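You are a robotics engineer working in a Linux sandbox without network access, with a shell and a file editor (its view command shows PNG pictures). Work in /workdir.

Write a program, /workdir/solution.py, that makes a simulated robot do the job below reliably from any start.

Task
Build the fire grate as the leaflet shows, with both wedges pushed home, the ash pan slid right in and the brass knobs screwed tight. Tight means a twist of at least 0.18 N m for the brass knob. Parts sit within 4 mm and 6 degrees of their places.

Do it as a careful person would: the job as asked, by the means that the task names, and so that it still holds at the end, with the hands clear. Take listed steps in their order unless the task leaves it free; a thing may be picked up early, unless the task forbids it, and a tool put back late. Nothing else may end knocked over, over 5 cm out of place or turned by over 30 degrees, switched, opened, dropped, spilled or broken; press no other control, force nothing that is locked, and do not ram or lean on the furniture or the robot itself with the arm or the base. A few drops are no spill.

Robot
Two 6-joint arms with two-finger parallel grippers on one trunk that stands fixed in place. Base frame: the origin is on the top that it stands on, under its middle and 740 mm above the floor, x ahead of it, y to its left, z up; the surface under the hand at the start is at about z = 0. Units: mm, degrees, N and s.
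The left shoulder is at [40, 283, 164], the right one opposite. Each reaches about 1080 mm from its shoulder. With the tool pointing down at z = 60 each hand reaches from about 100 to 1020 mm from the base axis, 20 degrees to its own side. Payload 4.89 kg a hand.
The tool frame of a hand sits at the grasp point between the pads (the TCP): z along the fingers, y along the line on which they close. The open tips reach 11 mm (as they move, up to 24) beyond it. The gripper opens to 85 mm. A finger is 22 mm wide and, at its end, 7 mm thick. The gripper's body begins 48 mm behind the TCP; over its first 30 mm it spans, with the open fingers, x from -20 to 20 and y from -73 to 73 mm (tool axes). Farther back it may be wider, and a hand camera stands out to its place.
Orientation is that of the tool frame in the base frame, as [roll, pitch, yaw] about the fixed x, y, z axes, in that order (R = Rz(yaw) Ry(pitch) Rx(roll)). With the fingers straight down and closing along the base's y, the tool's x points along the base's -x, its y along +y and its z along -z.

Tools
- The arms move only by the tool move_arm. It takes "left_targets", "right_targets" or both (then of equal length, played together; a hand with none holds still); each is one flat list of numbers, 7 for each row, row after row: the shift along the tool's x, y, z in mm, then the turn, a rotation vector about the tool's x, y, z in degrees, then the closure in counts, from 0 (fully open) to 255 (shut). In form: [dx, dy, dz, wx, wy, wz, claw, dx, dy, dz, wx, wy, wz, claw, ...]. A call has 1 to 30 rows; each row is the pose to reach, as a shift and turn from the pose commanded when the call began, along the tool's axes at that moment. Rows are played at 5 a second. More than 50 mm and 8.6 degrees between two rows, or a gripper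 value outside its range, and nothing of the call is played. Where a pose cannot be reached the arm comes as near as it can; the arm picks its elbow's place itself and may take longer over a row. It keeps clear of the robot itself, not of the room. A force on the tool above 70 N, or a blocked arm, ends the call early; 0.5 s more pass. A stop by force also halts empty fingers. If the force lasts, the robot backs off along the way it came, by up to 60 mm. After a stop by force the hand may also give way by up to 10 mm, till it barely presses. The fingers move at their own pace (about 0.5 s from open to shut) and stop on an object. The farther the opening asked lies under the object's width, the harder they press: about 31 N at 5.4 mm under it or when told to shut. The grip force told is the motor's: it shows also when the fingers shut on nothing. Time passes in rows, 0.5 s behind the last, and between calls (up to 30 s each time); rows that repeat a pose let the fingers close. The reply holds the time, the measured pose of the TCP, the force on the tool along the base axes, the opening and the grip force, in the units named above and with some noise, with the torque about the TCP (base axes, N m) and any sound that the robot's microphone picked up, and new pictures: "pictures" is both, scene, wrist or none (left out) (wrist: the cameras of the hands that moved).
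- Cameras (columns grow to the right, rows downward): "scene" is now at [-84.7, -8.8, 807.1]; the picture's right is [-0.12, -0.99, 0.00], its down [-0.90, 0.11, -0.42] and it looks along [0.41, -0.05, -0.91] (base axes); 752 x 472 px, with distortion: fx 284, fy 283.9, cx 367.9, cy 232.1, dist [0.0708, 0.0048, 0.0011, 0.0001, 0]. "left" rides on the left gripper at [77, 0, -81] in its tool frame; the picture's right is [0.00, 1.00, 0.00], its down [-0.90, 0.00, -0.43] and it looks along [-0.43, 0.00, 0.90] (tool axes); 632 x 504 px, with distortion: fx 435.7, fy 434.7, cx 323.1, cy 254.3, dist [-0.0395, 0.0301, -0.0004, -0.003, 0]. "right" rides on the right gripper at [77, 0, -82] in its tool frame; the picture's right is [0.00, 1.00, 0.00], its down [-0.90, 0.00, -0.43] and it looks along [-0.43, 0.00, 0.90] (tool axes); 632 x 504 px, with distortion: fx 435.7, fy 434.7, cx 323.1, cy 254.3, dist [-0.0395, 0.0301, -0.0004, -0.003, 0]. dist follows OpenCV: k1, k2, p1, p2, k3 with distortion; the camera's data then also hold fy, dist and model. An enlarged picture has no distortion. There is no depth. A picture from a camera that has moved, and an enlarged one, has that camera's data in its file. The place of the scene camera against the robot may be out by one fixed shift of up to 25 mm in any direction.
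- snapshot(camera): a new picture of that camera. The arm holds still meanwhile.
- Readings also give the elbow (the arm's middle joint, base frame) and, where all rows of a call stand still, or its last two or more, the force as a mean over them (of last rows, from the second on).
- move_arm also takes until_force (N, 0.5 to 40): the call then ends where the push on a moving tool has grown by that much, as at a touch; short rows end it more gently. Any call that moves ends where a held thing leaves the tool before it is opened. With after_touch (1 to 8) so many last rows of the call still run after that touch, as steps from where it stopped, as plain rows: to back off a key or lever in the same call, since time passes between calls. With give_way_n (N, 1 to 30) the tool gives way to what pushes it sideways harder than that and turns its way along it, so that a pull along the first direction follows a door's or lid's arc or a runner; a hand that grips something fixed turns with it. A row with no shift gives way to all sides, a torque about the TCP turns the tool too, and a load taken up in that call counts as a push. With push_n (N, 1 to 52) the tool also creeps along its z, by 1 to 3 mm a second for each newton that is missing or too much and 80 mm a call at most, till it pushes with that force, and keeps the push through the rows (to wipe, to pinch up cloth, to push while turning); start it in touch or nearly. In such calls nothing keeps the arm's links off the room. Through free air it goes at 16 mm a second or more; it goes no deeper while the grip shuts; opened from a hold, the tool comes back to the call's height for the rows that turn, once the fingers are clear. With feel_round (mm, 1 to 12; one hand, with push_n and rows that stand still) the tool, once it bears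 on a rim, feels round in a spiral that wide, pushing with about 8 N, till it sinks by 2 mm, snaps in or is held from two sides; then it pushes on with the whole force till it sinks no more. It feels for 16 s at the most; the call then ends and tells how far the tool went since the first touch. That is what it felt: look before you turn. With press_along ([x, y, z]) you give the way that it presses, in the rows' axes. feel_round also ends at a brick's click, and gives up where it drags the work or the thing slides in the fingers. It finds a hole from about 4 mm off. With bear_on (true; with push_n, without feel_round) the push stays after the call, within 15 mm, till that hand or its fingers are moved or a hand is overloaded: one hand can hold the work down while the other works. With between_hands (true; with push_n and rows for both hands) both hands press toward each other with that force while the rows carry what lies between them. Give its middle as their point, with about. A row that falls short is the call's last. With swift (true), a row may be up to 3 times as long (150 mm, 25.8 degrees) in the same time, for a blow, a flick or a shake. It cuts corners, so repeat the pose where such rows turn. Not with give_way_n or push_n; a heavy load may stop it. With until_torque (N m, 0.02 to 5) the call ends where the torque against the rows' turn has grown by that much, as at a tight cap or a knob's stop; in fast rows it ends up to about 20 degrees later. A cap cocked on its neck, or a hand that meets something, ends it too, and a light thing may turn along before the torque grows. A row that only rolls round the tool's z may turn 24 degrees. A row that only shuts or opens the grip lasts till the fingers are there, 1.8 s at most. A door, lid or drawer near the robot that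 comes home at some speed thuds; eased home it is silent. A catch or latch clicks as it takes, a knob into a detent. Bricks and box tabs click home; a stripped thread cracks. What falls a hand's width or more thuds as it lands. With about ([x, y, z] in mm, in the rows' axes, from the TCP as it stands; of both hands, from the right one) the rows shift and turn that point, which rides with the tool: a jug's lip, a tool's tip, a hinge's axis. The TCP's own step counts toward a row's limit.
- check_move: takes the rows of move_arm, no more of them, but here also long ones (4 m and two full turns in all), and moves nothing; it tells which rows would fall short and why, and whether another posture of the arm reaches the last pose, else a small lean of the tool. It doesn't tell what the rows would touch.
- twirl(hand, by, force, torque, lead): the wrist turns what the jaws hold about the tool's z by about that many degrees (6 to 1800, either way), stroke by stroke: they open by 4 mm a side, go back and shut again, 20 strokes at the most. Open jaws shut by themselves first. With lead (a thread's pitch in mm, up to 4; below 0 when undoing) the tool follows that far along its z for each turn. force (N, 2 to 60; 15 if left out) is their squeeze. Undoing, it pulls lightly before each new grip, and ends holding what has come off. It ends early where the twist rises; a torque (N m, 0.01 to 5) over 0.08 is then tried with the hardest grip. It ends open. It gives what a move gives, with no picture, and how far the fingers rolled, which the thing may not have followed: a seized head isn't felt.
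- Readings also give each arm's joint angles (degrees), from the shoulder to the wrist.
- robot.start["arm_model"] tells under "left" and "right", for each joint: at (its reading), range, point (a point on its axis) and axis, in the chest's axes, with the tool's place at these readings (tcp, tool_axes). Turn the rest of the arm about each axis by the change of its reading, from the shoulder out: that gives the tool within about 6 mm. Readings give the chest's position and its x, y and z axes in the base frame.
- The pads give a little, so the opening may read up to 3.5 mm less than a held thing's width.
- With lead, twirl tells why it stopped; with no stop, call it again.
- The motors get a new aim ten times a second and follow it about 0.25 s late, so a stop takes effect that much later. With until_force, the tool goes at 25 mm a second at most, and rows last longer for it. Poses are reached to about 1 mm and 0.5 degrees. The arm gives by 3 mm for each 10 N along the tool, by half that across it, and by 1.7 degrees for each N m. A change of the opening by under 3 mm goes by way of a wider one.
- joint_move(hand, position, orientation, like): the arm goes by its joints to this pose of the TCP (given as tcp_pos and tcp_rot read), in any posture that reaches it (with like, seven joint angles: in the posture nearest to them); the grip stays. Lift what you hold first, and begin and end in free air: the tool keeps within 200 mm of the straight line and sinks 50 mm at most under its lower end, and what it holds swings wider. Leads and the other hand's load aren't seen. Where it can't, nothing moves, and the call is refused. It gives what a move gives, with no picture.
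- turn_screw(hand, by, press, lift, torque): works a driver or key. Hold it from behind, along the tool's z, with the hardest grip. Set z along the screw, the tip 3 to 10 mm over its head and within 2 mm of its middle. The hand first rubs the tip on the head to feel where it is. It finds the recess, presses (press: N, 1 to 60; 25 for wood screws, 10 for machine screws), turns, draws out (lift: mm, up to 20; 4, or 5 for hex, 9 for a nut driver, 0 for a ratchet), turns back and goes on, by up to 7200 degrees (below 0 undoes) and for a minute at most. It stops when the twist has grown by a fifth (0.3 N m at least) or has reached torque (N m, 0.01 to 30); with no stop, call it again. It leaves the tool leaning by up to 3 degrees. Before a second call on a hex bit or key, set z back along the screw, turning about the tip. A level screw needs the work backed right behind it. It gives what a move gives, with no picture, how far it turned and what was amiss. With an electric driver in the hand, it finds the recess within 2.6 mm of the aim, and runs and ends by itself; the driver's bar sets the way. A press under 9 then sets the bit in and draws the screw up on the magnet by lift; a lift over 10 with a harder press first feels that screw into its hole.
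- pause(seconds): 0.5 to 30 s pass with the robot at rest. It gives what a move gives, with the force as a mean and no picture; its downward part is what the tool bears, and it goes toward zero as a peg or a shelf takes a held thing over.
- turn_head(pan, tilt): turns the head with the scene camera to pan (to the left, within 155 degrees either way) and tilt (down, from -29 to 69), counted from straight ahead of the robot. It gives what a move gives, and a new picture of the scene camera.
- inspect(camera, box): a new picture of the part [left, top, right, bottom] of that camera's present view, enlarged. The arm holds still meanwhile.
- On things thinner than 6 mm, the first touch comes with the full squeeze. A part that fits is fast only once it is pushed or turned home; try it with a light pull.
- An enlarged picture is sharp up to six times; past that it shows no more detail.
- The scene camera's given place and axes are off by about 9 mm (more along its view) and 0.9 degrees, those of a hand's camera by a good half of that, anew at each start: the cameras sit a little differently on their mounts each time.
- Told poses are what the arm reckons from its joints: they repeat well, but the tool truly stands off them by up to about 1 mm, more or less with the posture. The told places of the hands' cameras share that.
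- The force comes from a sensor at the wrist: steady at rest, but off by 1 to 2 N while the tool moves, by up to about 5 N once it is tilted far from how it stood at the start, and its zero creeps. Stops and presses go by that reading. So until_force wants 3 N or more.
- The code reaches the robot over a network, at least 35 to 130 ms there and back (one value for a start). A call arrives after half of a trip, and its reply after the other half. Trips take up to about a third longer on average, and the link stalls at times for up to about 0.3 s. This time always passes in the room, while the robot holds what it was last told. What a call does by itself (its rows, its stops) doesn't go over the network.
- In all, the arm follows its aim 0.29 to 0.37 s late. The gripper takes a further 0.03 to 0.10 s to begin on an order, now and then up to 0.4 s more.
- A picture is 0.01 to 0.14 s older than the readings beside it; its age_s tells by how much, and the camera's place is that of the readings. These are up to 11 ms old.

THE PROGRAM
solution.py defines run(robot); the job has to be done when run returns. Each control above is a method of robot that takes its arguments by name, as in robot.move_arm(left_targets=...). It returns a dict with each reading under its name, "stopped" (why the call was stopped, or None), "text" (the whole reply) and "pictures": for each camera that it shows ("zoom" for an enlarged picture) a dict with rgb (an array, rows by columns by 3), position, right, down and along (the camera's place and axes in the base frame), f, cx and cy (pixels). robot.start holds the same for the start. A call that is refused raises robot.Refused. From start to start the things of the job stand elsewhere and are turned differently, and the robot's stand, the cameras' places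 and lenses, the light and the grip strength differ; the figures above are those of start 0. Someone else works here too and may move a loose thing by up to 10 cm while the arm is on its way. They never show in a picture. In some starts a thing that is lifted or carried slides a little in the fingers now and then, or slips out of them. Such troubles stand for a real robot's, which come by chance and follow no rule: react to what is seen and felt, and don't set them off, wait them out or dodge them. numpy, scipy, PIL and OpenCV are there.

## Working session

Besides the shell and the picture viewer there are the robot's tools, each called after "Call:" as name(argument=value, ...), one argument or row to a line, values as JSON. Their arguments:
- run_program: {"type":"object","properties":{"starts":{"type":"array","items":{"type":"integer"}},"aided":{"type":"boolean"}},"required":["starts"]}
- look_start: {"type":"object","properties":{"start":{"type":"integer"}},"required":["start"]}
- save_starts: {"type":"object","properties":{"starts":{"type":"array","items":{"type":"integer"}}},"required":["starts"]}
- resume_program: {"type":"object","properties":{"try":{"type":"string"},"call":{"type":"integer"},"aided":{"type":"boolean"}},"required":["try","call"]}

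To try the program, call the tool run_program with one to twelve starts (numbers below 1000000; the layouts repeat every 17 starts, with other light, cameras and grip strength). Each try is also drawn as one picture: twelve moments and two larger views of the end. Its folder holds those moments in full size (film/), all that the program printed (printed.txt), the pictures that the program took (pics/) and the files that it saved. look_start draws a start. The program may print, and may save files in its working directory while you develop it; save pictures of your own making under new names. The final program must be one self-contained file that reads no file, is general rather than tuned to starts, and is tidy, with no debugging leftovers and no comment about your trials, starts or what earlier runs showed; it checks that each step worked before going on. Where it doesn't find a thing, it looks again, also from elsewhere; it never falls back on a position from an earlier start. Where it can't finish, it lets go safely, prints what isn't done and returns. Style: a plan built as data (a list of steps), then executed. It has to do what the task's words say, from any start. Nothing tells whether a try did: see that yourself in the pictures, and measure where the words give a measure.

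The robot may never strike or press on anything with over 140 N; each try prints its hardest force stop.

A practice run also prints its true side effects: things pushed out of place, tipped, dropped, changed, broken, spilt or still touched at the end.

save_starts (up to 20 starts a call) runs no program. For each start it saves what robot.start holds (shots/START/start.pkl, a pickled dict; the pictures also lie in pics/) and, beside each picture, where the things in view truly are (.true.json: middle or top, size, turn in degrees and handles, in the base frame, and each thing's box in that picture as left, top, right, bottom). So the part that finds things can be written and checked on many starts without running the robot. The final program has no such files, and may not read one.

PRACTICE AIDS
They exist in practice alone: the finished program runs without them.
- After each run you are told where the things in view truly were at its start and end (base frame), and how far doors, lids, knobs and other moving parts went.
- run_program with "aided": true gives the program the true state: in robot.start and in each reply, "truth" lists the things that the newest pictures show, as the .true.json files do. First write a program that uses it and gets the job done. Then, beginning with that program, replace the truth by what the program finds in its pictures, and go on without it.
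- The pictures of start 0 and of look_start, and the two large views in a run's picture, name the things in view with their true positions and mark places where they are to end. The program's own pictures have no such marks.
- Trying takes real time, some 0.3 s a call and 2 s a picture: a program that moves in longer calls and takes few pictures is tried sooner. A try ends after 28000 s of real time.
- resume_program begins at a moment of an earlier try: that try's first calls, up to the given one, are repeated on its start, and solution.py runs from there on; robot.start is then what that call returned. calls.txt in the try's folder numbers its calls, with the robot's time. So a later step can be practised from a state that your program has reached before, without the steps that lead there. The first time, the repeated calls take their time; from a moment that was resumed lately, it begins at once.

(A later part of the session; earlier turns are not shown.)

```bash
cd /workdir && cat src/i_hands.py src/y_dev.py
```

```text
# ---------------------------------------------------------------------------
# Taking, passing and putting down
# ---------------------------------------------------------------------------

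EMPTY = 1.0
RETREAT = 80
TOPPLING = ("post", "fireback")


class Handler(Planner):
    def __init__(self, robot):
        super().__init__(robot)
        self.current = self.frame
        self.taken_from = None

    def open_wide(self, arm):
        """Takes the fingers out of the camera's way, if there is room."""
        if arm.jaws < OPEN and self.clearance(Posture(arm, arm.T, OPEN), arm.other.posture().whole) > 3:
            self.set_jaws(arm, OPEN)

    def hover(self, move):
        part, arm, grasp = move[:3]
        self.tell(move)  #DBG
        self.current, tool = part, part.T @ grasp.take
        lifted = [Posture(arm, T, grasp.width, (part.kind, inv(grasp.hold))) for T in lifting(tool, move.lift)]
        if self.room_for(arm, [Posture(arm, tool @ shift(z=-APPROACH), OPEN)]) < 5:
            self.set_jaws(arm, move.opening)
        self.failed.append((arm, tool))
        self.travel(arm, tool @ shift(z=-APPROACH), [Posture(arm, tool, move.opening), *lifted])

    def refit_part(self, part, views):
        """Corrects the place of a part that lies still."""
        before = part.local
        share = settle(sights_of(views, [part], self.bodies), sliding(part, 3, 5))
        if share < CERTAIN:
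            part.local = before
            share = refit(views, [part], self.bodies, 8, 8)
        self.note('look', views, [part], round(share, 2), untwist(inv(before) @ part.local))  #DBG
        if share < BORNE_OUT:
            part.local = before
            if sum(s.matches()[1] for s in sights_of(views, [part], self.bodies)) > 15:
                raise Trouble(f"the {part.kind} is not where it was")

    def grip(self, move):
        part, arm, grasp = move[:3]
        tool, arm.jaws = part.T @ grasp.take, move.opening
        self.follow(arm, [tool @ shift(z=-42)], pace=0.5)
        self.touch(arm, tool, 6, step=5)
        self.say(arm, 'down', untwist(inv(tool) @ arm.T))  #DBG
        if gap(arm.T, tool)[0] > 2.5:
            raise Trouble(f"the fingers met something on their way to the {part.kind}")
        self.set_jaws(arm, 0)
        if abs(arm.opening - grasp.width) > 4 or arm.opening < EMPTY:
            raise Trouble(f"the fingers closed to {arm.opening:.1f} mm on the {part.kind}")
        self.failed = self.failed[:-1]
        x, _, z = (inv(arm.T) @ tool)[:3, 3]
        part.local, part.on, arm.held = shift(x, 0, z) @ inv(grasp.hold), arm, part

    def take(self, move):
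        self.hover(move)
        self.refit_part(move.part, [self.snap(move.arm)])
        self.grip(move)
        self.taken_from = move.part.T
        self.follow(move.arm, lifting(move.arm.aim, move.lift), pace=0.35)
        self.say(move.arm, 'lifted')  #DBG

    def measure_grip(self, arm, views):
        """Measures how the held part sits in the fingers, allowing for a small slide and then for a large one."""
        part, fits = arm.held, []
        before, pads = part.local, inv(part.local) @ shift(z=finger_reach(arm.opening) - 6)
        for doubt, (mm, degrees) in enumerate(((0, 0), (12, 20), (35, 100))):
            if doubt < 2 or max(fits)[0] < 0.7:
                part.local = before
                if doubt:
                    slide = Slack(part, (mm, 0, mm, 0, degrees, 0), pads)
                    scan(sights_of(views, [part], self.bodies), slide, 2.5 * doubt, 125 * degrees)
                sights = sights_of(views, [part], self.bodies)
                adjust(sights, [Slack(part, (1, 0.5, 1, 0.5, 2, 0.5), pads)])
                fits.append((support(sights) - 0.05 * doubt, doubt, part.local))
        share, _, part.local = max(fits)
        self.note('grip', views, [part, self.frame], [round(float(f[0]), 2) for f in fits], untwist(inv(pads) @ inv(before) @ part.local @ pads))  #DBG
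        if share < 0.45 or arm.opening < EMPTY:
            part.local = before
            raise Trouble(f"the {part.kind} is not seen in the fingers")

    def release(self, arm):
        arm.held = self.taken_from = None
        self.set_jaws(arm, float(arm.opening) + 7)
        self.follow(arm, [arm.aim @ shift(z=-RETREAT)], pace=0.7)
        self.open_wide(arm)

    def let_go(self, arm, on=None):
        arm.held.put(arm.held.T, on)
        self.release(arm)

    def put_down(self, arm, place):
        """Carries the held part to a pose in which something bears it, and leaves it there."""
        part, tool = arm.held, place @ inv(arm.held.local)
        self.travel(arm, raised(tool, 55), [arm.posture(tool)])
        self.touch(arm, raised(tool, -4), 6, step=5)
        self.let_go(arm)
        part.put(place)

    def hand_over(self, first, ways):
        """Lifts a part with one hand and takes it with the other. Returns the other hand's move."""
        part, giver, taker = first.part, first.arm, first.arm.other
        self.take(first)
        for _ in range(3):
            meeting = self.meeting(part, giver, inv(part.local), first.grasp.width, ways)
            if not meeting:
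                break
            offer, move = meeting
            self.tell(move)  #DBG
            self.travel(giver, offer @ inv(part.local))
            if not self.reach(taker, offer @ move.grasp.take @ shift(z=-2 * APPROACH)):
                break
            self.measure_grip(giver, [self.snap(giver), self.snap(taker), self.zoom(part.middle, 350)])
            if max(np.divide(gap(part.T @ move.grasp.take, offer @ move.grasp.take), (15, 10))) < 1:
                self.grip(move)
                self.release(giver)
                return move
        raise Trouble(f"the {part.kind} cannot be passed to the other hand")

    def pick_up(self, parts, ways, steady=True):
        """Gets one of the parts into a hand that can bring it along one of the ways. Returns the move, or None."""
        move = self.choose(parts, ways, steady)
        if move:
            self.take(move)
            return move
        first = self.choose_giver(parts, ways)
        return first and self.hand_over(first, ways)

    def shift_aside(self, part, shunned=()):
        """Moves a part to a free spot, where it stands upright and is easy to take. False if no hand can."""
        move = part.kind not in TOPPLING and self.pick_up([part], self.free_spots(part, shunned), steady=False)
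        if move:
            self.put_down(move.arm, move.way.poses[-1])
            self.search_around(part.middle)
        return bool(move)

    # After trouble

    def unload(self, arm):
        """Leaves the held part where it rests, or else puts it back, on a free spot or, at worst, straight down."""
        part = arm.held
        self.set_jaws(arm, 0)
        if arm.opening < EMPTY:
            arm.held = None
            return self.lose(part)
        if min(part.lowest, separation(part, self.frame, 9)) > 3:
            places = [self.taken_from] * (self.taken_from is not None) + [w.poses[-1] for w in self.free_spots(part)]
            for place in places:
                down = Posture(arm, place @ inv(part.local), arm.opening + 6)
                above = arm.posture(raised(down.gripper.T, 55))
                if min(self.room_for(arm, [down, above]), down.gripper.lowest + 3) > 0:
                    return self.put_down(arm, place)
            while not self.touch(arm, raised(arm.aim, -60), 5, step=5) and arm.T[2, 3] > 0:
                pass
        self.let_go(arm)

    def free_hands(self):
        """Leaves both hands empty and parked."""
        for arm in sorted(self.arms, key=lambda arm: arm.held is not None):
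            if arm.held:
                self.unload(arm)
            elif arm.T[2, 3] < 70 or self.clearance(arm.posture(), arm.other.posture().whole) < 12:
                self.set_jaws(arm, max(arm.jaws, float(arm.opening) + 7 * (arm.jaws == 0)))
                self.touch(arm, arm.aim @ shift(z=-60), 12, step=5)
        for arm in sorted(self.arms, key=lambda arm: -arm.T[2, 3]):
            self.park(arm)
            self.open_wide(arm)


# ---- development harness ----
import pickle, time, os, traceback
np.set_printoptions(suppress=True, precision=1, linewidth=200)
class Counting:
    def __init__(s, robot, n): s.r, s.n, s.start, s.Refused, s.last = robot, n, robot.start, robot.Refused, {}
    def __getattr__(s, name):
        def f(**kw):
            s.n += 1
            r = getattr(s.r, name)(**kw)
            if 'left_tcp_pos' in r: s.last = r
            s.truth = r.get('truth') or []
            with open('log.pkl', 'ab') as fh: pickle.dump((s.n, name, kw, {k: ({c: {a: b for a, b in p.items() if a != 'rgb'} for c, p in v.items()} if k == 'pictures' else v) for k, v in r.items()}), fh)
            if name not in ('snapshot', 'inspect'):
                extra = [l[:230] for l in r['text'].split('\n') if not l.startswith(('left_', 'right_', 'time', 'chest', 'head', 'left joints', 'right joints', 'stops so', 'hardest press'))]
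                if extra: print('      [%d]' % s.n, *[e.replace('the force on the tool changed by as much as was asked; the commanded pose now lies on the row\'s line, as far along as the tool got', 'touch') for e in extra])
            return r
        return f
def _note(self, tag, views, bodies, *info):
    print('    ', tag, self.robot.n, *info); ims = []
    for v in views:
        im = np.zeros((504, 752, 3), np.uint8); im[:v.size[1], :v.size[0]] = (255 * (v.rgb[..., ::-1] / 255.) ** .7)
        for s in sights_of([v], bodies, self.bodies):
            uv, _, _, ok = s.project()
            for q, o in zip(uv[ok], s.outline[ok]): cv2.circle(im, tuple(int(round(a * 16)) for a in q), 13, ((0, 0, 255) if s.body is bodies[0] else (255, 128, 0)) if o else (0, 255, 0), -1, cv2.LINE_AA, 4)
        ims.append(im[:, :v.size[0]])
    cv2.imwrite('o%04d_%s.jpg' % (self.robot.n, tag), np.hstack(ims))
def _say(self, arm, tag, *info): print('    ', tag, self.robot.n, *info, 'F', arm.force, 'M', (arm.torque * 100).round(), 'w', arm.opening)
def _tell(self, m): print('   move', m.part.kind, m.part.T[:3, 3].round(), m.arm.hand, 'at', m.grasp.hold[:3, 3], 'z', m.grasp.take[:3, 2], 'open', m.opening, 'cost %.1f' % m.cost)
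def _blame(self, e): print('   @', self.robot.n, '/'.join(f.name for f in traceback.extract_tb(e.__traceback__)[1:]), '' if isinstance(e, Trouble) else 'BUG ' + traceback.format_exc()[-400:])
def dump_views(views): return [(cv2.imencode('.png', v.rgb)[1], v.focal, v.centre, np.packbits(v.clear), v.T, [(g.T, g.shape.solids[0][:, 1].min() * 2) for g in v.grippers]) for v in views]
def _dump(self, tag, views): pickle.dump(dict(lost=[(b.kind, b.T) for b in self.lost], bodies=[(b.kind, b.T) for b in self.bodies], table=self.table.T, views=dump_views(views)), open('%s%04d.pkl' % (tag, self.robot.n), 'wb')) if self.lost else None
def _checkpoint(job, step, calm):
    B = job.bodies; i = [s.name for s in PLAN].index(step.name)
    if any(a.held for a in job.arms): B = B + job.arms
    name = 'ck%02d.pkl' % i if calm else 'ck%02d_%d.pkl' % (i, job.robot.n)
    pickle.dump(dict(n=job.robot.n, step=i, calm=calm, bodies=[(b.kind, b.local, b.on and B.index(b.on)) for b in job.bodies], table=job.table.T, wall=job.wall, head=job.head.T,
                     lost=[(b.kind, b.T) for b in job.lost], done={k: B.index(b) for k, b in job.done.items() if b in B}, current=job.current.T, taken_from=job.taken_from,
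                     arms=[(a.mount.T, a.aim, a.jaws) for a in job.arms], last={k: v for k, v in job.robot.last.items() if k not in ('pictures', 'truth')}), open(name, 'wb'))
    print('CK', name[2:-4], step.name, 'call', job.robot.n, 't', job.robot.last.get('time'), 'cpu', round(time.process_time()))
    return i >= LAST
Rig.note, Rig.say, Rig.tell, Rig.blame, Rig.dump, Rig.checkpoint = _note, _say, _tell, _blame, _dump, _checkpoint
def load_state(job, c):
    B = job.bodies = [Body(k, T) for k, T, _ in c['bodies']]
    for b, (_, _, on) in zip(B, c['bodies']):
        b.on = None if on is None else (B + job.arms)[on]
        if b.on in job.arms: b.on.held = b
        if b.kind in ('frame', 'leaflet'): setattr(job, b.kind, b)
    job.table.local, job.wall, job.head.local = c['table'], c['wall'], c['head']
    for a, (m, aim, jaws) in zip(job.arms, c['arms']): a.read(c['last']); a.mount.local, a.aim, a.jaws = m, aim, jaws
    job.lost = [Body(*x) for x in c.get('lost', [])]; job.current = Body('knob', c.get('current', job.frame.T)); job.taken_from = c.get('taken_from')
    job.done = {k: B[i] for k, i in c['done'].items()} if 'done' in c else {s.name: job.occupant(s) for s in PLAN}
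real_run = run
def run(robot):
    try:
        if not RESUME:
            pickle.dump(dict(robot.start), open('start.pkl', 'wb'))
            if 'experiment' not in globals(): return real_run(Counting(robot, 0))
            job = Job(Counting(robot, 0), PLAN); job.survey()
        else:
            c = pickle.load(open(RESUME, 'rb')); robot = Counting(robot, c['n']); robot.start = pickle.load(open(os.path.dirname(RESUME) + '/start.pkl', 'rb')); pickle.dump(robot.start, open('start.pkl', 'wb')); robot.last = c['last']
            job = Job(robot, PLAN); load_state(job, c)
            if not c.get('calm', True): job.attempt(job.review, job.current.middle)
        if 'experiment' in globals(): experiment(job)
        job.carry_out(); print('undone', [s.name for s in job.undone()][:3])
    except Exception: print(traceback.format_exc())
    finally: print((' ' * 100 + '\n') * 40)
```

```bash
cd /workdir && cat src/j_job.py
```

```text
# ---------------------------------------------------------------------------
# Building the grate
# ---------------------------------------------------------------------------

# For each kind of part: how far above its place it can first touch, and the turns that leave it the same.
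ENTRY = {"bar": 9, "keeper": 29, "fireback": 42, "post": 38, "plain rail": 67, "twisted rail": 21, "knob": 10}
ALIKE = {"bar": 180, "keeper": 180, "fireback": 180, "post": 90, "plain rail": 180, "twisted rail": 180, "knob": 30}
# How far off its place a part may look, and how far short of it one may be that is in but not yet home.
LEEWAY = (5.0, 5.0, 2.8)
SHORT = {"wedge": (-22, 0, 0), "pan": (0, -75, 0), "knob": (0, 0, 5)}
PECKS = ((0, 0), (0, 0), (1.2, 0), (-1.2, 0), (0, 1.2), (0, -1.2))
WEDGE_BITE = 3.2
THREAD, THREAD_PITCH, TIGHT = 6.2, 1.0, 0.3
PAN_HANDLE_END = 106.8
MOST_ATTEMPTS = 8
FAULTS = (Trouble, ValueError, LookupError, cv2.error)


class Job(Handler):
    def __init__(self, robot, plan):
        super().__init__(robot)
        self.plan, self.done, self.watcher = plan, {}, None

    # What is where

    def occupant(self, step):
        """The part that sits in a step's place, or None."""
        alike, short = ALIKE.get(step.kind, 360), np.array(SHORT.get(step.kind, (0, 0, 0)))
        for part in self.parts(step.kind):
            L, corners = inv(self.frame.T @ step.goal) @ part.T, part.shape.corners
            off = carry(L @ turn(Z, -alike * round(heading(L[:3, 0]) / alike)), corners) - corners
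            if part.on not in self.arms and np.all(np.abs(off - short / 2) < LEEWAY + 0.6 * np.abs(short)):
                return part
        return None

    def undone(self):
        return [step for step in self.plan if self.done.get(step.name) not in self.bodies]

    def loose(self, kind=None):
        fitted = [self.occupant(step) for step in self.plan]
        return [part for part in self.parts(kind) if part not in fitted]

    def strays(self):
        """The loose parts that lie in the frame or against it or another part, the topmost first."""
        found = [part for part in self.loose()
                 if np.all(np.abs(carry(inv(self.frame.T), part.middle)[:2]) < (SIDE, SLOT))
                 or any(separation(part, other, 2) < 2 for other in (self.frame, *self.parts()) if other is not part)]
        return sorted(found, key=lambda part: -part.middle[2])

    # Measuring at the frame

    def watch(self, arm, point, tools):
        """Has the other hand look at a point from the side, clear of these poses of the working hand."""
        across = heading(tools[0][:3, 1])
        bearings = [across + angle for angle in (30, -30, 150, -150)]
        twirled = [tools[-1] @ turn(Z, yaw) for yaw in range(45, 360, 45) if self.current.kind == "knob"]
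        postures = [arm.posture(T) for T in (*tools, *twirled, tools[-1] @ shift(z=-RETREAT))]
        found = self.aim_camera(arm.other, point, bearings, 35, 280 + self.current.shape.radius / 2, postures)
        self.watcher = arm.other if found else None

    def close_views(self, arm, part):
        """Pictures of a part over or on the frame, with the frame fitted to them."""
        width, before = 220 + 1.6 * part.shape.radius, self.frame.T
        views = [self.snap(arm), self.zoom(part.middle, width)]
        views += [self.zoom(part.middle, width, self.watcher)] if self.watcher else []
        self.frame.local = flat(*before[:2, 3], heading(before[:3, 0]))
        scan(sights_of(views, [self.frame], self.bodies), sliding(self.frame, 8, 3), 2)
        sights = sights_of(views, [self.frame], self.bodies)
        adjust(sights, [Slack(self.frame, (3, 3, 0.7, 0.1, 0.1, 1.5)),
                        *(Slack(view, (1.5, 1.5, 1.5, 0.05, 0.05, 0.1)) for view in views[1:])])
        print('     frame', untwist(inv(before) @ self.frame.T), [round(support([s]), 2) for s in sights], *[untwist(v.local)[:3] for v in views[1:]])  #DBG
        if support(sights) < 0.5:
            self.frame.local = before
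            raise Trouble("the frame is not where it was")
        return views

    def measure_seat(self, arm, step, part):
        """Looks how a part sits, and returns its offset from its place."""
        views = self.close_views(arm, part)
        scan(sights_of(views, [part], self.bodies), Slack(part, (*0.5 * np.abs(SHORT.get(part.kind, (0, 0, 0))), 0, 0, 0)), 2)
        sights = sights_of(views, [part], self.bodies)
        adjust(sights, [floating(part, 2, 1)], (4, 2.5, 1.5, 1))
        self.note('seat', views, [part, self.frame], round(support(sights), 2), untwist(inv(self.frame.T @ step.goal) @ part.T))  #DBG
        if support(sights) < 0.5 or self.occupant(step) is not part:
            raise Trouble(f"the {part.kind} is not seen in its place")
        return carry(inv(self.frame.T @ step.goal), part.T[:3, 3])

    def lean_of_posts(self, views, goal):
        """How a rail or a knob has to be shifted and turned, in the frame's axes, to meet the tops of the posts."""
        posts = sorted((post for post in self.parts("post") if post.on is self.frame), key=lambda post: post.local[0, 3])
        for post in posts:
            adjust(sights_of(views, [post], self.bodies), [Slack(post, (0.1, 0.1, 0.3, 0.3, 0.3, 2), shift(z=20))])
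        left, right = (carry(post.local, 125 * Z)[:2] for post in posts)
        x, y = left + (right - left) * (goal[0, 3] + SIDE) / (2 * SIDE)
        return flat(x, y, heading(right - left)) @ shift(*-goal[:2, 3])

    def line_up(self, arm, way):
        """Looks, and returns the tool's poses for the held part's way, which is given in the frame's axes."""
        part = arm.held
        views = self.close_views(arm, part)
        self.measure_grip(arm, views)
        if part.kind in ("plain rail", "twisted rail", "knob"):
            lean = self.lean_of_posts(views, way[-1])
            print('     lean', (lean @ way[-1] - way[-1])[:2, 3], round(heading(lean[:3, 0]), 2))  #DBG
            way = [lean @ P for P in way]
        tools = [self.frame.T @ P @ inv(part.local) for P in way]
        room = min(self.room_for(arm, [Posture(arm, T, arm.opening)]) for T in stepped(tools, 20))
        eccentric = np.linalg.norm(part.local[:2, 3]) + 25 * np.linalg.norm(part.local[:2, 2])
        if room < -1.5 or part.kind == "knob" and eccentric > 5:
            raise Trouble(f"the {part.kind} has slid too far in the fingers")
        return tools

    # Bringing parts

    def fetch(self, kind, ways):
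        """Brings a part to the start of one of the ways (in the frame's axes). Returns the arm and that way."""
        for _ in range(4):
            strays, parts = self.strays(), self.loose(kind)
            if not parts:
                raise Trouble(f"no {kind} was found")
            if strays and strays[0].kind != kind and self.shift_aside(strays[0]):
                continue
            placed = [Way([self.frame.T @ P for P in way.poses], way.cost) for way in ways]
            move = self.pick_up([part for part in strays if part in parts], placed) or self.pick_up(parts, placed)
            if move:
                arm, tools = move.arm, [P @ move.grasp.hold for P in move.way.poses]
                self.travel(arm, tools[0], [arm.posture(T) for T in tools])
                self.watch(arm, (move.part.middle + carry(move.way.poses[-1], move.part.shape.middle)) / 2, tools)
                return arm, [inv(self.frame.T) @ P for P in move.way.poses]
            beside = [other for other in self.loose() if other not in parts and separation(parts[0], other, 50) < 50]
            if not any(self.shift_aside(part) for part in parts + beside):
                break
        raise Trouble(f"no hand can bring the {kind} to its place")

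    def lower(self, step, short):
        """Fetches a part and lowers it until it rests, at most `short` above its place. Returns the arm."""
        heights = ENTRY[step.kind] + 22, ENTRY[step.kind] + 5, 0
        arm, way = self.fetch(step.kind, [Way([raised(step.goal @ turn(Z, yaw), height) for height in heights],
                                              yaw * (step.kind == "fireback") / 60)
                                          for yaw in range(0, 360, ALIKE[step.kind])])
        for peck in PECKS:
            above, entry, home = self.line_up(arm, [shift(*peck) @ P for P in way])
            self.follow(arm, [raised(entry, 10), entry], pace=0.4)
            if not self.touch(arm, raised(entry, -10), 7, step=2):
                self.touch(arm, raised(home, -3), 7, step=4)
            self.say(arm, 'in', untwist(inv(home) @ arm.T))  #DBG
            if arm.T[2, 3] - home[2, 3] <= short:
                return arm
            self.follow(arm, [raised(arm.aim, above[2, 3] - arm.aim[2, 3])], pace=0.3)
        raise Trouble(f"the {step.kind} does not go in")

    def creep(self, arm, direction, distance):
        """Pushes in small steps until the hand has gone that far or meets a firm stop. True at a stop."""
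        start, force = arm.T[:3, 3], arm.force
        if distance > 5 and self.touch(arm, pose((distance - 3) * direction) @ arm.aim, 8):
            return True
        for _ in range(20):
            firm = (force - arm.force) @ direction > 4
            if firm or (arm.T[:3, 3] - start) @ direction > distance - 0.45:
                self.say(arm, 'crept', round(distance, 1), round((arm.T[:3, 3] - start) @ direction, 1), firm)  #DBG
                return firm
            self.play(arm, [pose(0.4 * direction) @ arm.aim] * 2)
        return False

    def reach_over(self, step):
        """Brings a hand over the part that is in a step's place, with the other one watching. Returns the move."""
        part = self.occupant(step)
        move = self.choose([part], [Way([raised(part.T, 60), part.T], 0)])
        if move is None:
            raise Trouble(f"no hand can get at the {part.kind}")
        self.hover(move)
        self.watch(move.arm, part.middle, [part.T @ move.grasp.take])
        return move

    def twirl(self, arm, degrees):
        """Screws a knob on by so many degrees at most. True if it came tight."""
        reply = self.call("twirl", hand=arm.hand, by=degrees, force=20, torque=TIGHT, lead=THREAD_PITCH)
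        arm.aim = arm.T
        return "torque asked for" in reply["text"]

    # The kinds of step

    def set_in(self, step):
        arm = self.lower(step, 2.0)
        self.let_go(arm, self.frame)
        self.measure_seat(arm, step, self.current)

    def start_wedge(self, step):
        stages = ((-36, 25), (-36, 1.8), (-18, 1.8), (-10, 0.6), (WEDGE_BITE, 0.6))
        arm, way = self.fetch("wedge", [Way([step.goal @ shift(x, 0, z) for x, z in stages], 0)])
        _, entry, *inside, home = self.line_up(arm, way)
        self.follow(arm, [raised(entry, 10), entry], pace=0.4)
        if any(self.touch(arm, tool, 6) for tool in inside):
            self.follow(arm, [entry, raised(entry, 25)], pace=0.2)
            raise Trouble("the wedge does not go in")
        inward = (self.frame.T @ step.goal)[:3, 0]
        self.creep(arm, inward, (home - arm.T)[:3, 3] @ inward - 0.2)
        self.let_go(arm, self.frame)
        self.measure_seat(arm, step, self.current)

    def push_wedge(self, step):
        """Brings a wedge to where its taper takes up the play in the lug."""
        move, firm = self.reach_over(step), False
        inward = (self.frame.T @ step.goal)[:3, 0]
        for _ in range(6):
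            short = WEDGE_BITE - self.measure_seat(move.arm, step, move.part)[0]
            if -0.6 < short < (5 if firm else 0.6):
                return
            self.grip(move)
            firm = self.creep(move.arm, np.sign(short) * inward, abs(short))
            self.let_go(move.arm, self.frame)
        raise Trouble("the wedge does not come to rest in its place")

    def pan_way(self, tilt):
        """The pan's way in, by its rear bottom edge; a tilt lifts the handle over what stands before the frame."""
        lean = 24 * math.sin(math.radians(tilt))
        stages = ((-88 - lean, 80, tilt), (-88 - lean, 26, tilt), (-56 - lean, 9, tilt), (-54, 3, tilt),
                  (-32, 2, min(tilt, 13)), (-10, 2, min(tilt, 3)), (25, 1, 0))
        return Way([shift(0, y, z) @ turn(X, -angle) @ shift(0, -60) for y, z, angle in stages], 0)

    def clear_lane(self):
        """Chooses the pan's way and moves loose parts out of it."""
        options, movable = [], [part for part in self.loose() if part.kind not in TOPPLING]
        for tilt in (0, 8, 16, 22, 28):
            lane = [Body("pan", self.frame.T @ P) for P in stepped(self.pan_way(tilt).poses, 15)]
            inside = [body for body in self.bodies if self.frame not in (body, body.on) and body.kind != "pan"
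                      and min(separation(pan, body, 6) for pan in lane) < (6 if body in movable else 3)]
            options.append((tilt / 8 + sum(3 if body in movable else 100 for body in inside), tilt, inside, lane))
        _, tilt, inside, lane = min(options, key=lambda option: option[0])
        if any(self.shift_aside(body, lane) for body in inside if body in movable):
            return self.clear_lane()
        return self.pan_way(tilt)

    def start_pan(self, step):
        arm, way = self.fetch("pan", [self.clear_lane()])
        tools = self.line_up(arm, way)
        self.follow(arm, tools[:1], pace=0.4)
        for done, tool in enumerate(tools[1:]):
            if self.touch(arm, tool, 8, step=5) and gap(arm.T, tool)[0] > 3:
                self.say(arm, 'pan stop', done, untwist(inv(tool) @ arm.T))  #DBG
                self.follow(arm, tools[done::-1], pace=0.2)
                raise Trouble("the pan met something on its way in")
        self.let_go(arm, self.frame)
        self.measure_seat(arm, step, self.current)

    def push_pan(self, step):
        """Pushes the pan against its stop, with shut fingers at its handle."""
        self.current = pan = self.occupant(step)
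        short, options = -carry(inv(self.frame.T @ step.goal), pan.T[:3, 3])[1], []
        handle = pose(carry(pan.T, -PAN_HANDLE_END * Y) * (1, 1, 0), self.frame.T[:3, :3])
        for arm, lean, yaw in product(self.arms, (0, 15, -15, 30), (90, -90)):
            tool = shift(0, -PAD, 6 + abs(lean) / 6) @ turn(X, lean) @ flat(0, 0, yaw, finger_reach(0)) @ DOWN
            tools = [handle @ shift(y=-7) @ tool @ shift(z=-RETREAT), *(handle @ shift(y=y) @ tool for y in (-7, short))]
            room = self.room_for(arm, [Posture(arm, T, 0) for T in stepped(tools, 15)], pan)
            options.append((abs(lean) / 10 + math.dist(arm.T[:3, 3], pan.middle) / 200 + gap(arm.T, tools[0])[1] / 100
                            - room + 100 * (room <= 0), arm, tools))
        _, arm, (above, behind, home) = min(options, key=lambda option: option[0])
        self.set_jaws(arm, 0)
        self.travel(arm, above, [arm.posture(behind), arm.posture(home)])
        self.watch(arm, pan.middle, [above, home, behind])
        if not self.touch(arm, behind, 6, step=5):
            self.touch(arm, pose(6 * handle[:3, 1]) @ home, 8, step=2)
        self.say(arm, 'pan home', untwist(inv(home) @ arm.T))  #DBG
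        pan.put(self.frame.T @ step.goal @ shift(y=min(0, (arm.T - home)[:3, 3] @ handle[:3, 1])), self.frame)
        self.follow(arm, [behind, above], pace=0.6)
        self.open_wide(arm)
        if self.measure_seat(arm, step, pan)[1] < -1.5:
            raise Trouble("the pan stopped short")

    def start_knob(self, step):
        arm = self.lower(step, THREAD + 1.3)
        self.twirl(arm, 540)
        self.let_go(arm, self.frame)
        self.current.local = raised(step.goal, self.current.local[2, 3] - step.goal[2, 3])
        self.measure_seat(arm, step, self.current)

    def tighten_knob(self, step):
        """Screws a knob down until the twist says twice running that it is tight."""
        move = self.reach_over(step)
        arm, knob = move.arm, move.part
        knob.put(pose(carry(self.frame.T @ step.goal, self.measure_seat(arm, step, knob)))
                 @ turn(Z, heading(knob.T[:3, 0])), self.frame)
        self.grip(move)
        tight = any(self.twirl(arm, 1200) and self.twirl(arm, 60) for _ in range(5))
        self.let_go(arm, self.frame)
        knob.local = step.goal
        if self.measure_seat(arm, step, knob)[2] > 1.5 or not tight:
            raise Trouble("the knob is not tight")

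    # Working through the plan

    def perform(self, step):
        if step.finishing or not self.occupant(step):
            step.action(self, step)
        self.done[step.name] = self.occupant(step)
        if self.watcher:
            self.park(self.watcher)
            self.watcher = None

    def review(self, spot):
        """Frees the hands, and brings what is known about the things around a spot up to date."""
        self.watcher = None
        self.free_hands()
        self.take_stock(spot)
        loose = self.loose()
        for part in self.parts():
            part.put(part.T, None if part in loose else self.frame)
        self.done = {name: part for name, part in self.done.items() if part not in loose}

    def attempt(self, action, *arguments):
        """Does something, and returns whether it went as planned."""
        try:
            action(*arguments)
        except FAULTS as fault:
            print("Trouble:", fault)
            self.blame(fault)  #DBG
            return False
        return True

    def carry_out(self):
        attempts, calm = Counter(), True
        while self.undone():
            step = self.undone()[0]
            attempts[step.name] += 1
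            if attempts[step.name] > MOST_ATTEMPTS:
                return
            if self.checkpoint(step, calm): return  #DBG
            calm = (calm or self.attempt(self.review, self.current.middle)) and self.attempt(self.perform, step)
            if not self.undone():
                calm = self.attempt(self.review, self.frame.middle)


# `goal` is a part's place in the frame's axes. A finishing step works on the part that is already there.
Step = namedtuple("Step", "name kind goal action finishing", defaults=[False])


def in_and_home(name, kind, goal, start, finish):
    return [Step(f"{name} in", kind, goal, start), Step(f"{name} home", kind, goal, finish, finishing=True)]


PLAN = [
    *(Step(f"bar {n + 4}", "bar", flat(NOTCH * n, 0, 90, 43), Job.set_in) for n in (-3, 3, -2, 2, -1, 1, 0)),
    Step("keeper", "keeper", shift(z=57.7), Job.set_in),
    *in_and_home("left wedge", "wedge", flat(-147, 0, 0, 65.8), Job.start_wedge, Job.push_wedge),
    *in_and_home("right wedge", "wedge", flat(147, 0, 180, 65.8), Job.start_wedge, Job.push_wedge),
    Step("fireback", "fireback", shift(0, SLOT, 40), Job.set_in),
    *in_and_home("ash pan", "pan", shift(0, 12), Job.start_pan, Job.push_pan),
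    Step("left post", "post", shift(-SIDE, FRONT, 18), Job.set_in),
    Step("right post", "post", shift(SIDE, FRONT, 18), Job.set_in),
    Step("plain rail", "plain rail", shift(0, FRONT, 80), Job.set_in),
    Step("twisted rail", "twisted rail", shift(0, FRONT, 126), Job.set_in),
    *in_and_home("left knob", "knob", shift(-SIDE, FRONT, 138), Job.start_knob, Job.tighten_knob),
    *in_and_home("right knob", "knob", shift(SIDE, FRONT, 138), Job.start_knob, Job.tighten_knob),
]


def run(robot):
    job = Job(robot, PLAN)
    if job.attempt(job.survey):
        job.carry_out()
    if not job.attempt(job.free_hands):
        job.attempt(job.free_hands)
    undone = [step.name for step in job.undone()]
    print("Not done: " + ", ".join(undone) if undone else "The grate is built.")
```

```bash
cd /workdir && cat src/d_view.py
```

```text
# ---------------------------------------------------------------------------
# Pictures, and fitting bodies to their edges
# ---------------------------------------------------------------------------

DIRECTIONS = 8
UNSEEN = 255


def sample(image, uv):
    uv = np.asarray(uv, np.float32)
    return cv2.remap(image, uv[..., 0], uv[..., 1], cv2.INTER_LINEAR, borderMode=cv2.BORDER_REPLICATE)


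def ramp(value, zero, one):
    return np.clip((value - zero) / (one - zero), 0, 1)


def thinned(count, most):
    return np.linspace(0, count - 1, min(count, most)).astype(int)


class View(Body):
    """An undistorted picture from a camera that sits at `mount` on a tool pose."""

    def __init__(self, picture, tool, mount, balls, grippers):
        super().__init__("view", np.eye(4))
        self.tool, self.mount, self.grippers = tool, mount, grippers
        self.focal = np.array([picture["f"], picture.get("fy", picture["f"])])
        self.centre = np.array([picture["cx"], picture["cy"]])
        self.K = np.array([[self.focal[0], 0, self.centre[0]], [0, self.focal[1], self.centre[1]], [0, 0, 1]])
        self.rgb = np.ascontiguousarray(picture["rgb"])
        self.size = self.rgb.shape[1::-1]
        self.clear = np.ones(self.rgb.shape[:2], np.uint8)
        if picture.get("dist") is not None:
            maps = cv2.initUndistortRectifyMap(self.K, np.array(picture["dist"]), None, self.K, self.size, cv2.CV_32FC1)
            self.rgb = cv2.remap(self.rgb, *maps, cv2.INTER_CUBIC, borderMode=cv2.BORDER_REPLICATE)
            self.clear = cv2.remap(self.clear, *maps, cv2.INTER_NEAREST)
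        cv2.rectangle(self.clear, (0, 0), (self.size[0] - 1, self.size[1] - 1), 0, 5)
        self.paint(self.clear, [ball[:3] + BALL * (ball[3] + 5) for ball in balls], np.eye(4), 0)

    @property
    def T(self):
        return self.tool @ self.mount.local @ self.local

    def pixels(self, local):
        return local[..., :2] / np.maximum(local[..., 2:], 5.0) * self.focal + self.centre

    def project(self, points):
        return self.pixels(carry(inv(self.T), points))

    def cells(self, uv):
        uv = np.clip(uv + 0.5, 0, np.subtract(self.size, 1)).astype(int)
        return uv[..., 1], uv[..., 0]

    def paint(self, mask, solids, T, value):
        L = inv(self.T) @ T
        for solid in solids:
            local = carry(L, solid)
            if local[:, 2].max() > 20:
                cv2.fillConvexPoly(mask, cv2.convexHull(self.pixels(local).round().astype(np.int32)), value)

    @cached_property
    def image(self):
        """Smoothed, on a scale on which grain is about even."""
        return cv2.GaussianBlur(2 * np.sqrt(self.rgb.astype(np.float32) + 10), (0, 0), 0.8)

    @cached_property
    def grain(self):
        return max(0.12, float(np.median(np.linalg.norm(self.image[::3, 2::3] - self.image[::3, :-2:3], axis=2))))

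    def edge_maps(self, wanted=True):
        """For each direction, how far each pixel is from a wanted edge that runs across it."""
        dx, dy = (cv2.Sobel(self.image, cv2.CV_32F, *order) * (10 / self.grain) for order in ((1, 0), (0, 1)))
        channel = np.hypot(dx, dy).argmax(2)[..., None]
        dx, dy = (np.take_along_axis(d, channel, 2)[..., 0] for d in (dx, dy))
        edges = wanted & (cv2.Canny(dx.astype(np.int16), dy.astype(np.int16), 100, 200, L2gradient=True) > 0)
        angle = np.arctan2(dy, dx)
        maps = np.array([cv2.distanceTransform(np.uint8(~(edges & (np.abs(np.sin(angle - a)) < 0.4))), cv2.DIST_L2, 3)
                         for a in np.arange(DIRECTIONS, dtype=np.float32) * math.pi / DIRECTIONS])
        return np.where(self.clear, maps.clip(0, UNSEEN - 1).round(), UNSEEN).astype(np.uint8)

    @cached_property
    def all_edges(self):
        return self.edge_maps()

    def fitness(self, maps, R, t, points, tangents, tolerance, unseen=0.35):
        """For each of many poses of some edge points, how many of them lie near an edge that runs their way."""
        L = inv(self.T)
        rows = np.float32(self.K @ np.dstack([L[:3, :3] @ R, carry(L, t)]))
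        probe = np.float32(np.c_[np.r_[points, points + tangents], np.ones(2 * len(points))])
        u, v, depth = (rows[:, k] @ probe.T for k in range(3))
        depth = np.maximum(depth, 20)
        (u, ahead_u), (v, ahead_v), (depth, _) = (np.split(a, 2, axis=1) for a in (u / depth, v / depth, depth))
        direction = np.rint(np.arctan2(u - ahead_u, ahead_v - v) * (DIRECTIONS / math.pi)).astype(int) % DIRECTIONS
        column, row = ((a + 0.5).clip(0, most - 1).astype(int) for a, most in zip((u, v), self.size))
        distance, width = maps[direction, row, column], 1 + float(tolerance * self.focal[0]) / depth
        return np.where(distance == UNSEEN, unseen, np.exp(-(distance / width) ** 2)).sum(1)

    def nearest_edges(self, uv, normal, reach):
        """For each point, the offset in pixels to the likeliest edge along its normal, and a weight up to 1."""
        line = uv[:, None] + np.arange(-reach - 2, reach + 3)[None, :, None] * normal[:, None]
        side = normal[:, None, ::-1] * (1.5, -1.5)
        profile = sum(sample(self.image, line + k * side) for k in (-1, 0, 1)) / 3
        strength = np.linalg.norm(profile[:, 2:] - profile[:, :-2], axis=2)
        before, here, after = strength[:, :-2], strength[:, 1:-1], strength[:, 2:]
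        offsets = np.arange(-reach, reach + 1)
        merit = np.where((here >= before) & (here > after), here, 0) * np.exp(-(offsets / reach) ** 2)
        best = np.arange(len(uv)), merit.argmax(1)
        a, b, c = before[best], here[best], after[best]
        offset = offsets[best[1]] + np.clip((c - a) / (2 * np.maximum(2 * b - a - c, 1e-6)), -0.5, 0.5)
        return offset, np.where(merit[best] > 0, ramp(b, 2.5 * self.grain, 2.5 * self.grain + 2), 0)


class Sight:
    """The edge points of one body that nothing hides in one view."""

    def __init__(self, view, body, screens=(), most=400):
        self.view, self.body, shape = view, body, body.shape
        viewer = carry(inv(body.T), view.T[:3, 3])
        front1, front2 = (np.sum((viewer - shape.points) * n, 1) > 0 for n in (shape.n1, shape.n2))
        i = np.flatnonzero((front1 != front2) | (front1 & shape.sharp))
        i = i[np.all(np.abs(view.project(carry(body.T, shape.points[i])) / view.size - 0.5) < 0.6, 1)]
        i = i[thinned(len(i), 2 * most)]
        i = i[~shape.hides(shape.points[i] + 0.1 * (shape.n1[i] + shape.n2[i]), viewer, 0.0)]
        for other in [*screens, *view.grippers]:
            if other is not body and len(i):
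                L = inv(other.T) @ body.T
                swell = 1.5 if other.kind == "gripper" else 0.3
                i = i[~other.shape.hides(carry(L, shape.points[i]), carry(L, viewer), swell)]
        self.points, self.tangents = shape.points[i], shape.tangents[i]
        beside = self.points + 0.1 * (shape.n1[i] + shape.n2[i])
        self.outline = (front1 != front2)[i] & ~shape.hides(beside, 2 * beside - viewer, 0.0)

    @property
    def L(self):
        return inv(self.view.T) @ self.body.T

    def project(self):
        """Pixels, their normals, pixels per mm, and which points can be used."""
        L = self.L
        local = carry(L, self.points)
        uv = self.view.pixels(local)
        along = self.view.pixels(local + self.tangents @ L[:3, :3].T) - uv
        length = np.linalg.norm(along, axis=1) + 1e-9
        scale = self.view.focal[0] / np.maximum(local[:, 2], 20)
        usable = (self.view.clear[self.view.cells(uv)] > 0) & (local[:, 2] > 20) & (length > 0.3 * scale)
        return uv, along[:, ::-1] * (1, -1) / length[:, None], np.median(scale), usable

    def matches(self):
        """How many outline points lie on an edge of the picture, and how many could."""
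        uv, normal, scale, usable = self.project()
        usable &= self.outline
        offset, weight = self.view.nearest_edges(uv, normal, round(1.5 + scale))
        return np.sum(usable & (weight > 0.15) & (np.abs(offset) < 0.8 + 0.7 * scale)), usable.sum()


def sights_of(views, bodies, screens=()):
    sights = [Sight(view, body, screens) for view in views for body in bodies]
    return [s for s in sights if s.outline.sum() >= 5]


def support(sights):
    """The share of the outline that the pictures bear out."""
    hits, total = np.sum([(0, 4)] + [s.matches() for s in sights], 0)
    return float(hits / total)


class Slack:
    """Lets a body's pose vary along and about the given axes (a pose in the body's own axes)."""

    def __init__(self, body, amounts, axes=np.eye(4)):
        self.body, self.amounts = body, np.asarray(amounts, float)
        self.before, self.after = body.local @ axes, inv(axes)

    def apply(self, x):
        self.body.local = self.before @ twist(x * self.amounts) @ self.after


def sliding(body, mm, degrees):
    """Slack for a body that stands on something level."""
    return Slack(body, (mm, mm, 0, 0, 0, degrees), inv(body.T) @ pose(body.middle))


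def floating(body, mm, degrees):
    """Slack in every direction."""
    return Slack(body, np.repeat([mm, degrees], 3), pose(body.shape.middle))


def adjust(sights, slacks, reaches=(2.5, 1.5, 1.0, 0.8)):
    """Least-squares fit to the edges that lie within each reach (mm); slack amounts are standard deviations."""
    x = np.zeros((len(slacks), 6))
    free = [(i, k) for i, slack in enumerate(slacks) for k in np.flatnonzero(slack.amounts)]
    where = tuple(np.transpose(free))
    for reach in reaches:
        nudged = []
        for i, k in free:
            slacks[i].apply(x[i] + 0.01 * np.eye(6)[k])
            nudged.append([s.L for s in sights])
            slacks[i].apply(x[i])
        H, g = np.eye(len(free)), -x[where]
        for s, poses in zip(sights, zip(*nudged)):
            uv, normal, scale, usable = s.project()
            offset, weight = s.view.nearest_edges(uv, normal, max(2, round(reach * scale)))
            weight *= usable * np.where(s.outline, 1, 0.4) / (1 + (offset / (0.4 * reach * scale + 0.3)) ** 2) ** 2
            weight /= 1 + (0.4 * scale) ** 2
            J, L = np.zeros((len(free), len(uv))), s.L
            for row, other in zip(J, poses):
                if not np.array_equal(other, L):
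                    row[:] = 100 * np.sum((s.view.pixels(carry(other, s.points)) - uv) * normal, 1)
            H += (J * weight) @ J.T
            g += J @ (weight * offset)
        x[where] += np.linalg.solve(H, g)
        for slack, value in zip(slacks, x):
            slack.apply(value)


def scan(sights, slack, tolerance, count=600):
    """Random coarse-to-fine search within a slack, for when a body is too far off for `adjust`."""
    rng, axes, probes = np.random.default_rng(0), slack.body.T @ inv(slack.after), []
    for s in sights:
        i, L = np.flatnonzero(s.outline), inv(axes) @ s.body.T
        i = i[thinned(len(i), 90)]
        probes.append((s.view, carry(L, s.points[i]), s.tangents[i] @ L[:3, :3].T))

    def merit(x):
        v = x * slack.amounts
        R, t = axes[:3, :3] @ Rotation.from_rotvec(v[:, 3:], degrees=True).as_matrix(), carry(axes, v[:, :3])
        total = sum(view.fitness(view.all_edges, R, t, *probe, tolerance) for view, *probe in probes)
        return (total + 1) * (1 - 0.01 * np.sum(x * x, 1))

    x = rng.uniform(-1, 1, (count, 6)) * (slack.amounts > 0)
    x[0] = 0
    travel = slack.amounts * np.repeat([1, math.radians(slack.body.shape.radius)], 3)
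    while True:
        scores = np.concatenate([merit(chunk) for chunk in np.array_split(x, len(x) // 2000 + 1)])
        best = x[np.argsort(-scores)[:15]]
        if tolerance < 0.8:
            return slack.apply(best[0])
        spread = np.minimum(0.5, 0.7 * tolerance / (travel + 1e-9)) * (travel > 0)
        x = np.r_[best, (np.repeat(best, 20, 0) + rng.normal(size=(300, 6)) * spread).clip(-1, 1)]
        tolerance *= 0.6


def settle(sights, slack):
    """Fits within a slack while each view may be off a little. Returns the support."""
    views = dict.fromkeys(s.view for s in sights)
    shifts = [Slack(view, np.r_[1, 1, 0, 0, 0, 0] * math.dist(view.T[:3, 3], slack.body.middle) / 350) for view in views]
    adjust(sights, [slack, *shifts], (3.5, 2.5, 1.5, 1.0))
    share = support(sights)
    for each in shifts:
        each.apply(np.zeros(6))
    return share


def calibrate(views, frame):
    """Finds where the cameras sit on their mounts, and the frame, from views of it. Returns the poorest support."""
    marks, seen = box(-SIDE, SIDE, FRONT, SLOT, 0, 80), []
    for view in views:
        double = Body("frame", frame.T)
        scan(sights_of([view], [double]), Slack(double, (60, 60, 25, 0, 0, 5)), 7, 12000)
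        adjust(sights_of([view], [double]), [Slack(double, (5, 5, 10, 1, 1, 2))], (5, 4, 3, 2, 1.5))
        seen.append(carry(inv(view.T) @ double.T, marks))
    slacks = [sliding(frame, 40, 5)] + [Slack(m, (12, 12, 12, 1, 1, 1)) for m in dict.fromkeys(v.mount for v in views)]

    def misfit(x):
        for slack, value in zip(slacks, x.reshape(-1, 6)):
            slack.apply(value)
        return np.r_[x, np.ravel([carry(v.T, p) - carry(frame.T, marks) for v, p in zip(views, seen)])]

    misfit(least_squares(misfit, np.zeros(6 * len(slacks)), loss="soft_l1").x)
    slacks = [Slack(s.body, s.amounts / 2) for s in slacks] + [Slack(v, (0.3, 0.3, 0.3, 0, 0, 0.03)) for v in views]
    adjust(sights_of(views, [frame]), slacks, (3, 2, 1.5, 1, 0.8))
    return min(support(sights_of([view], [frame])) for view in views)
```

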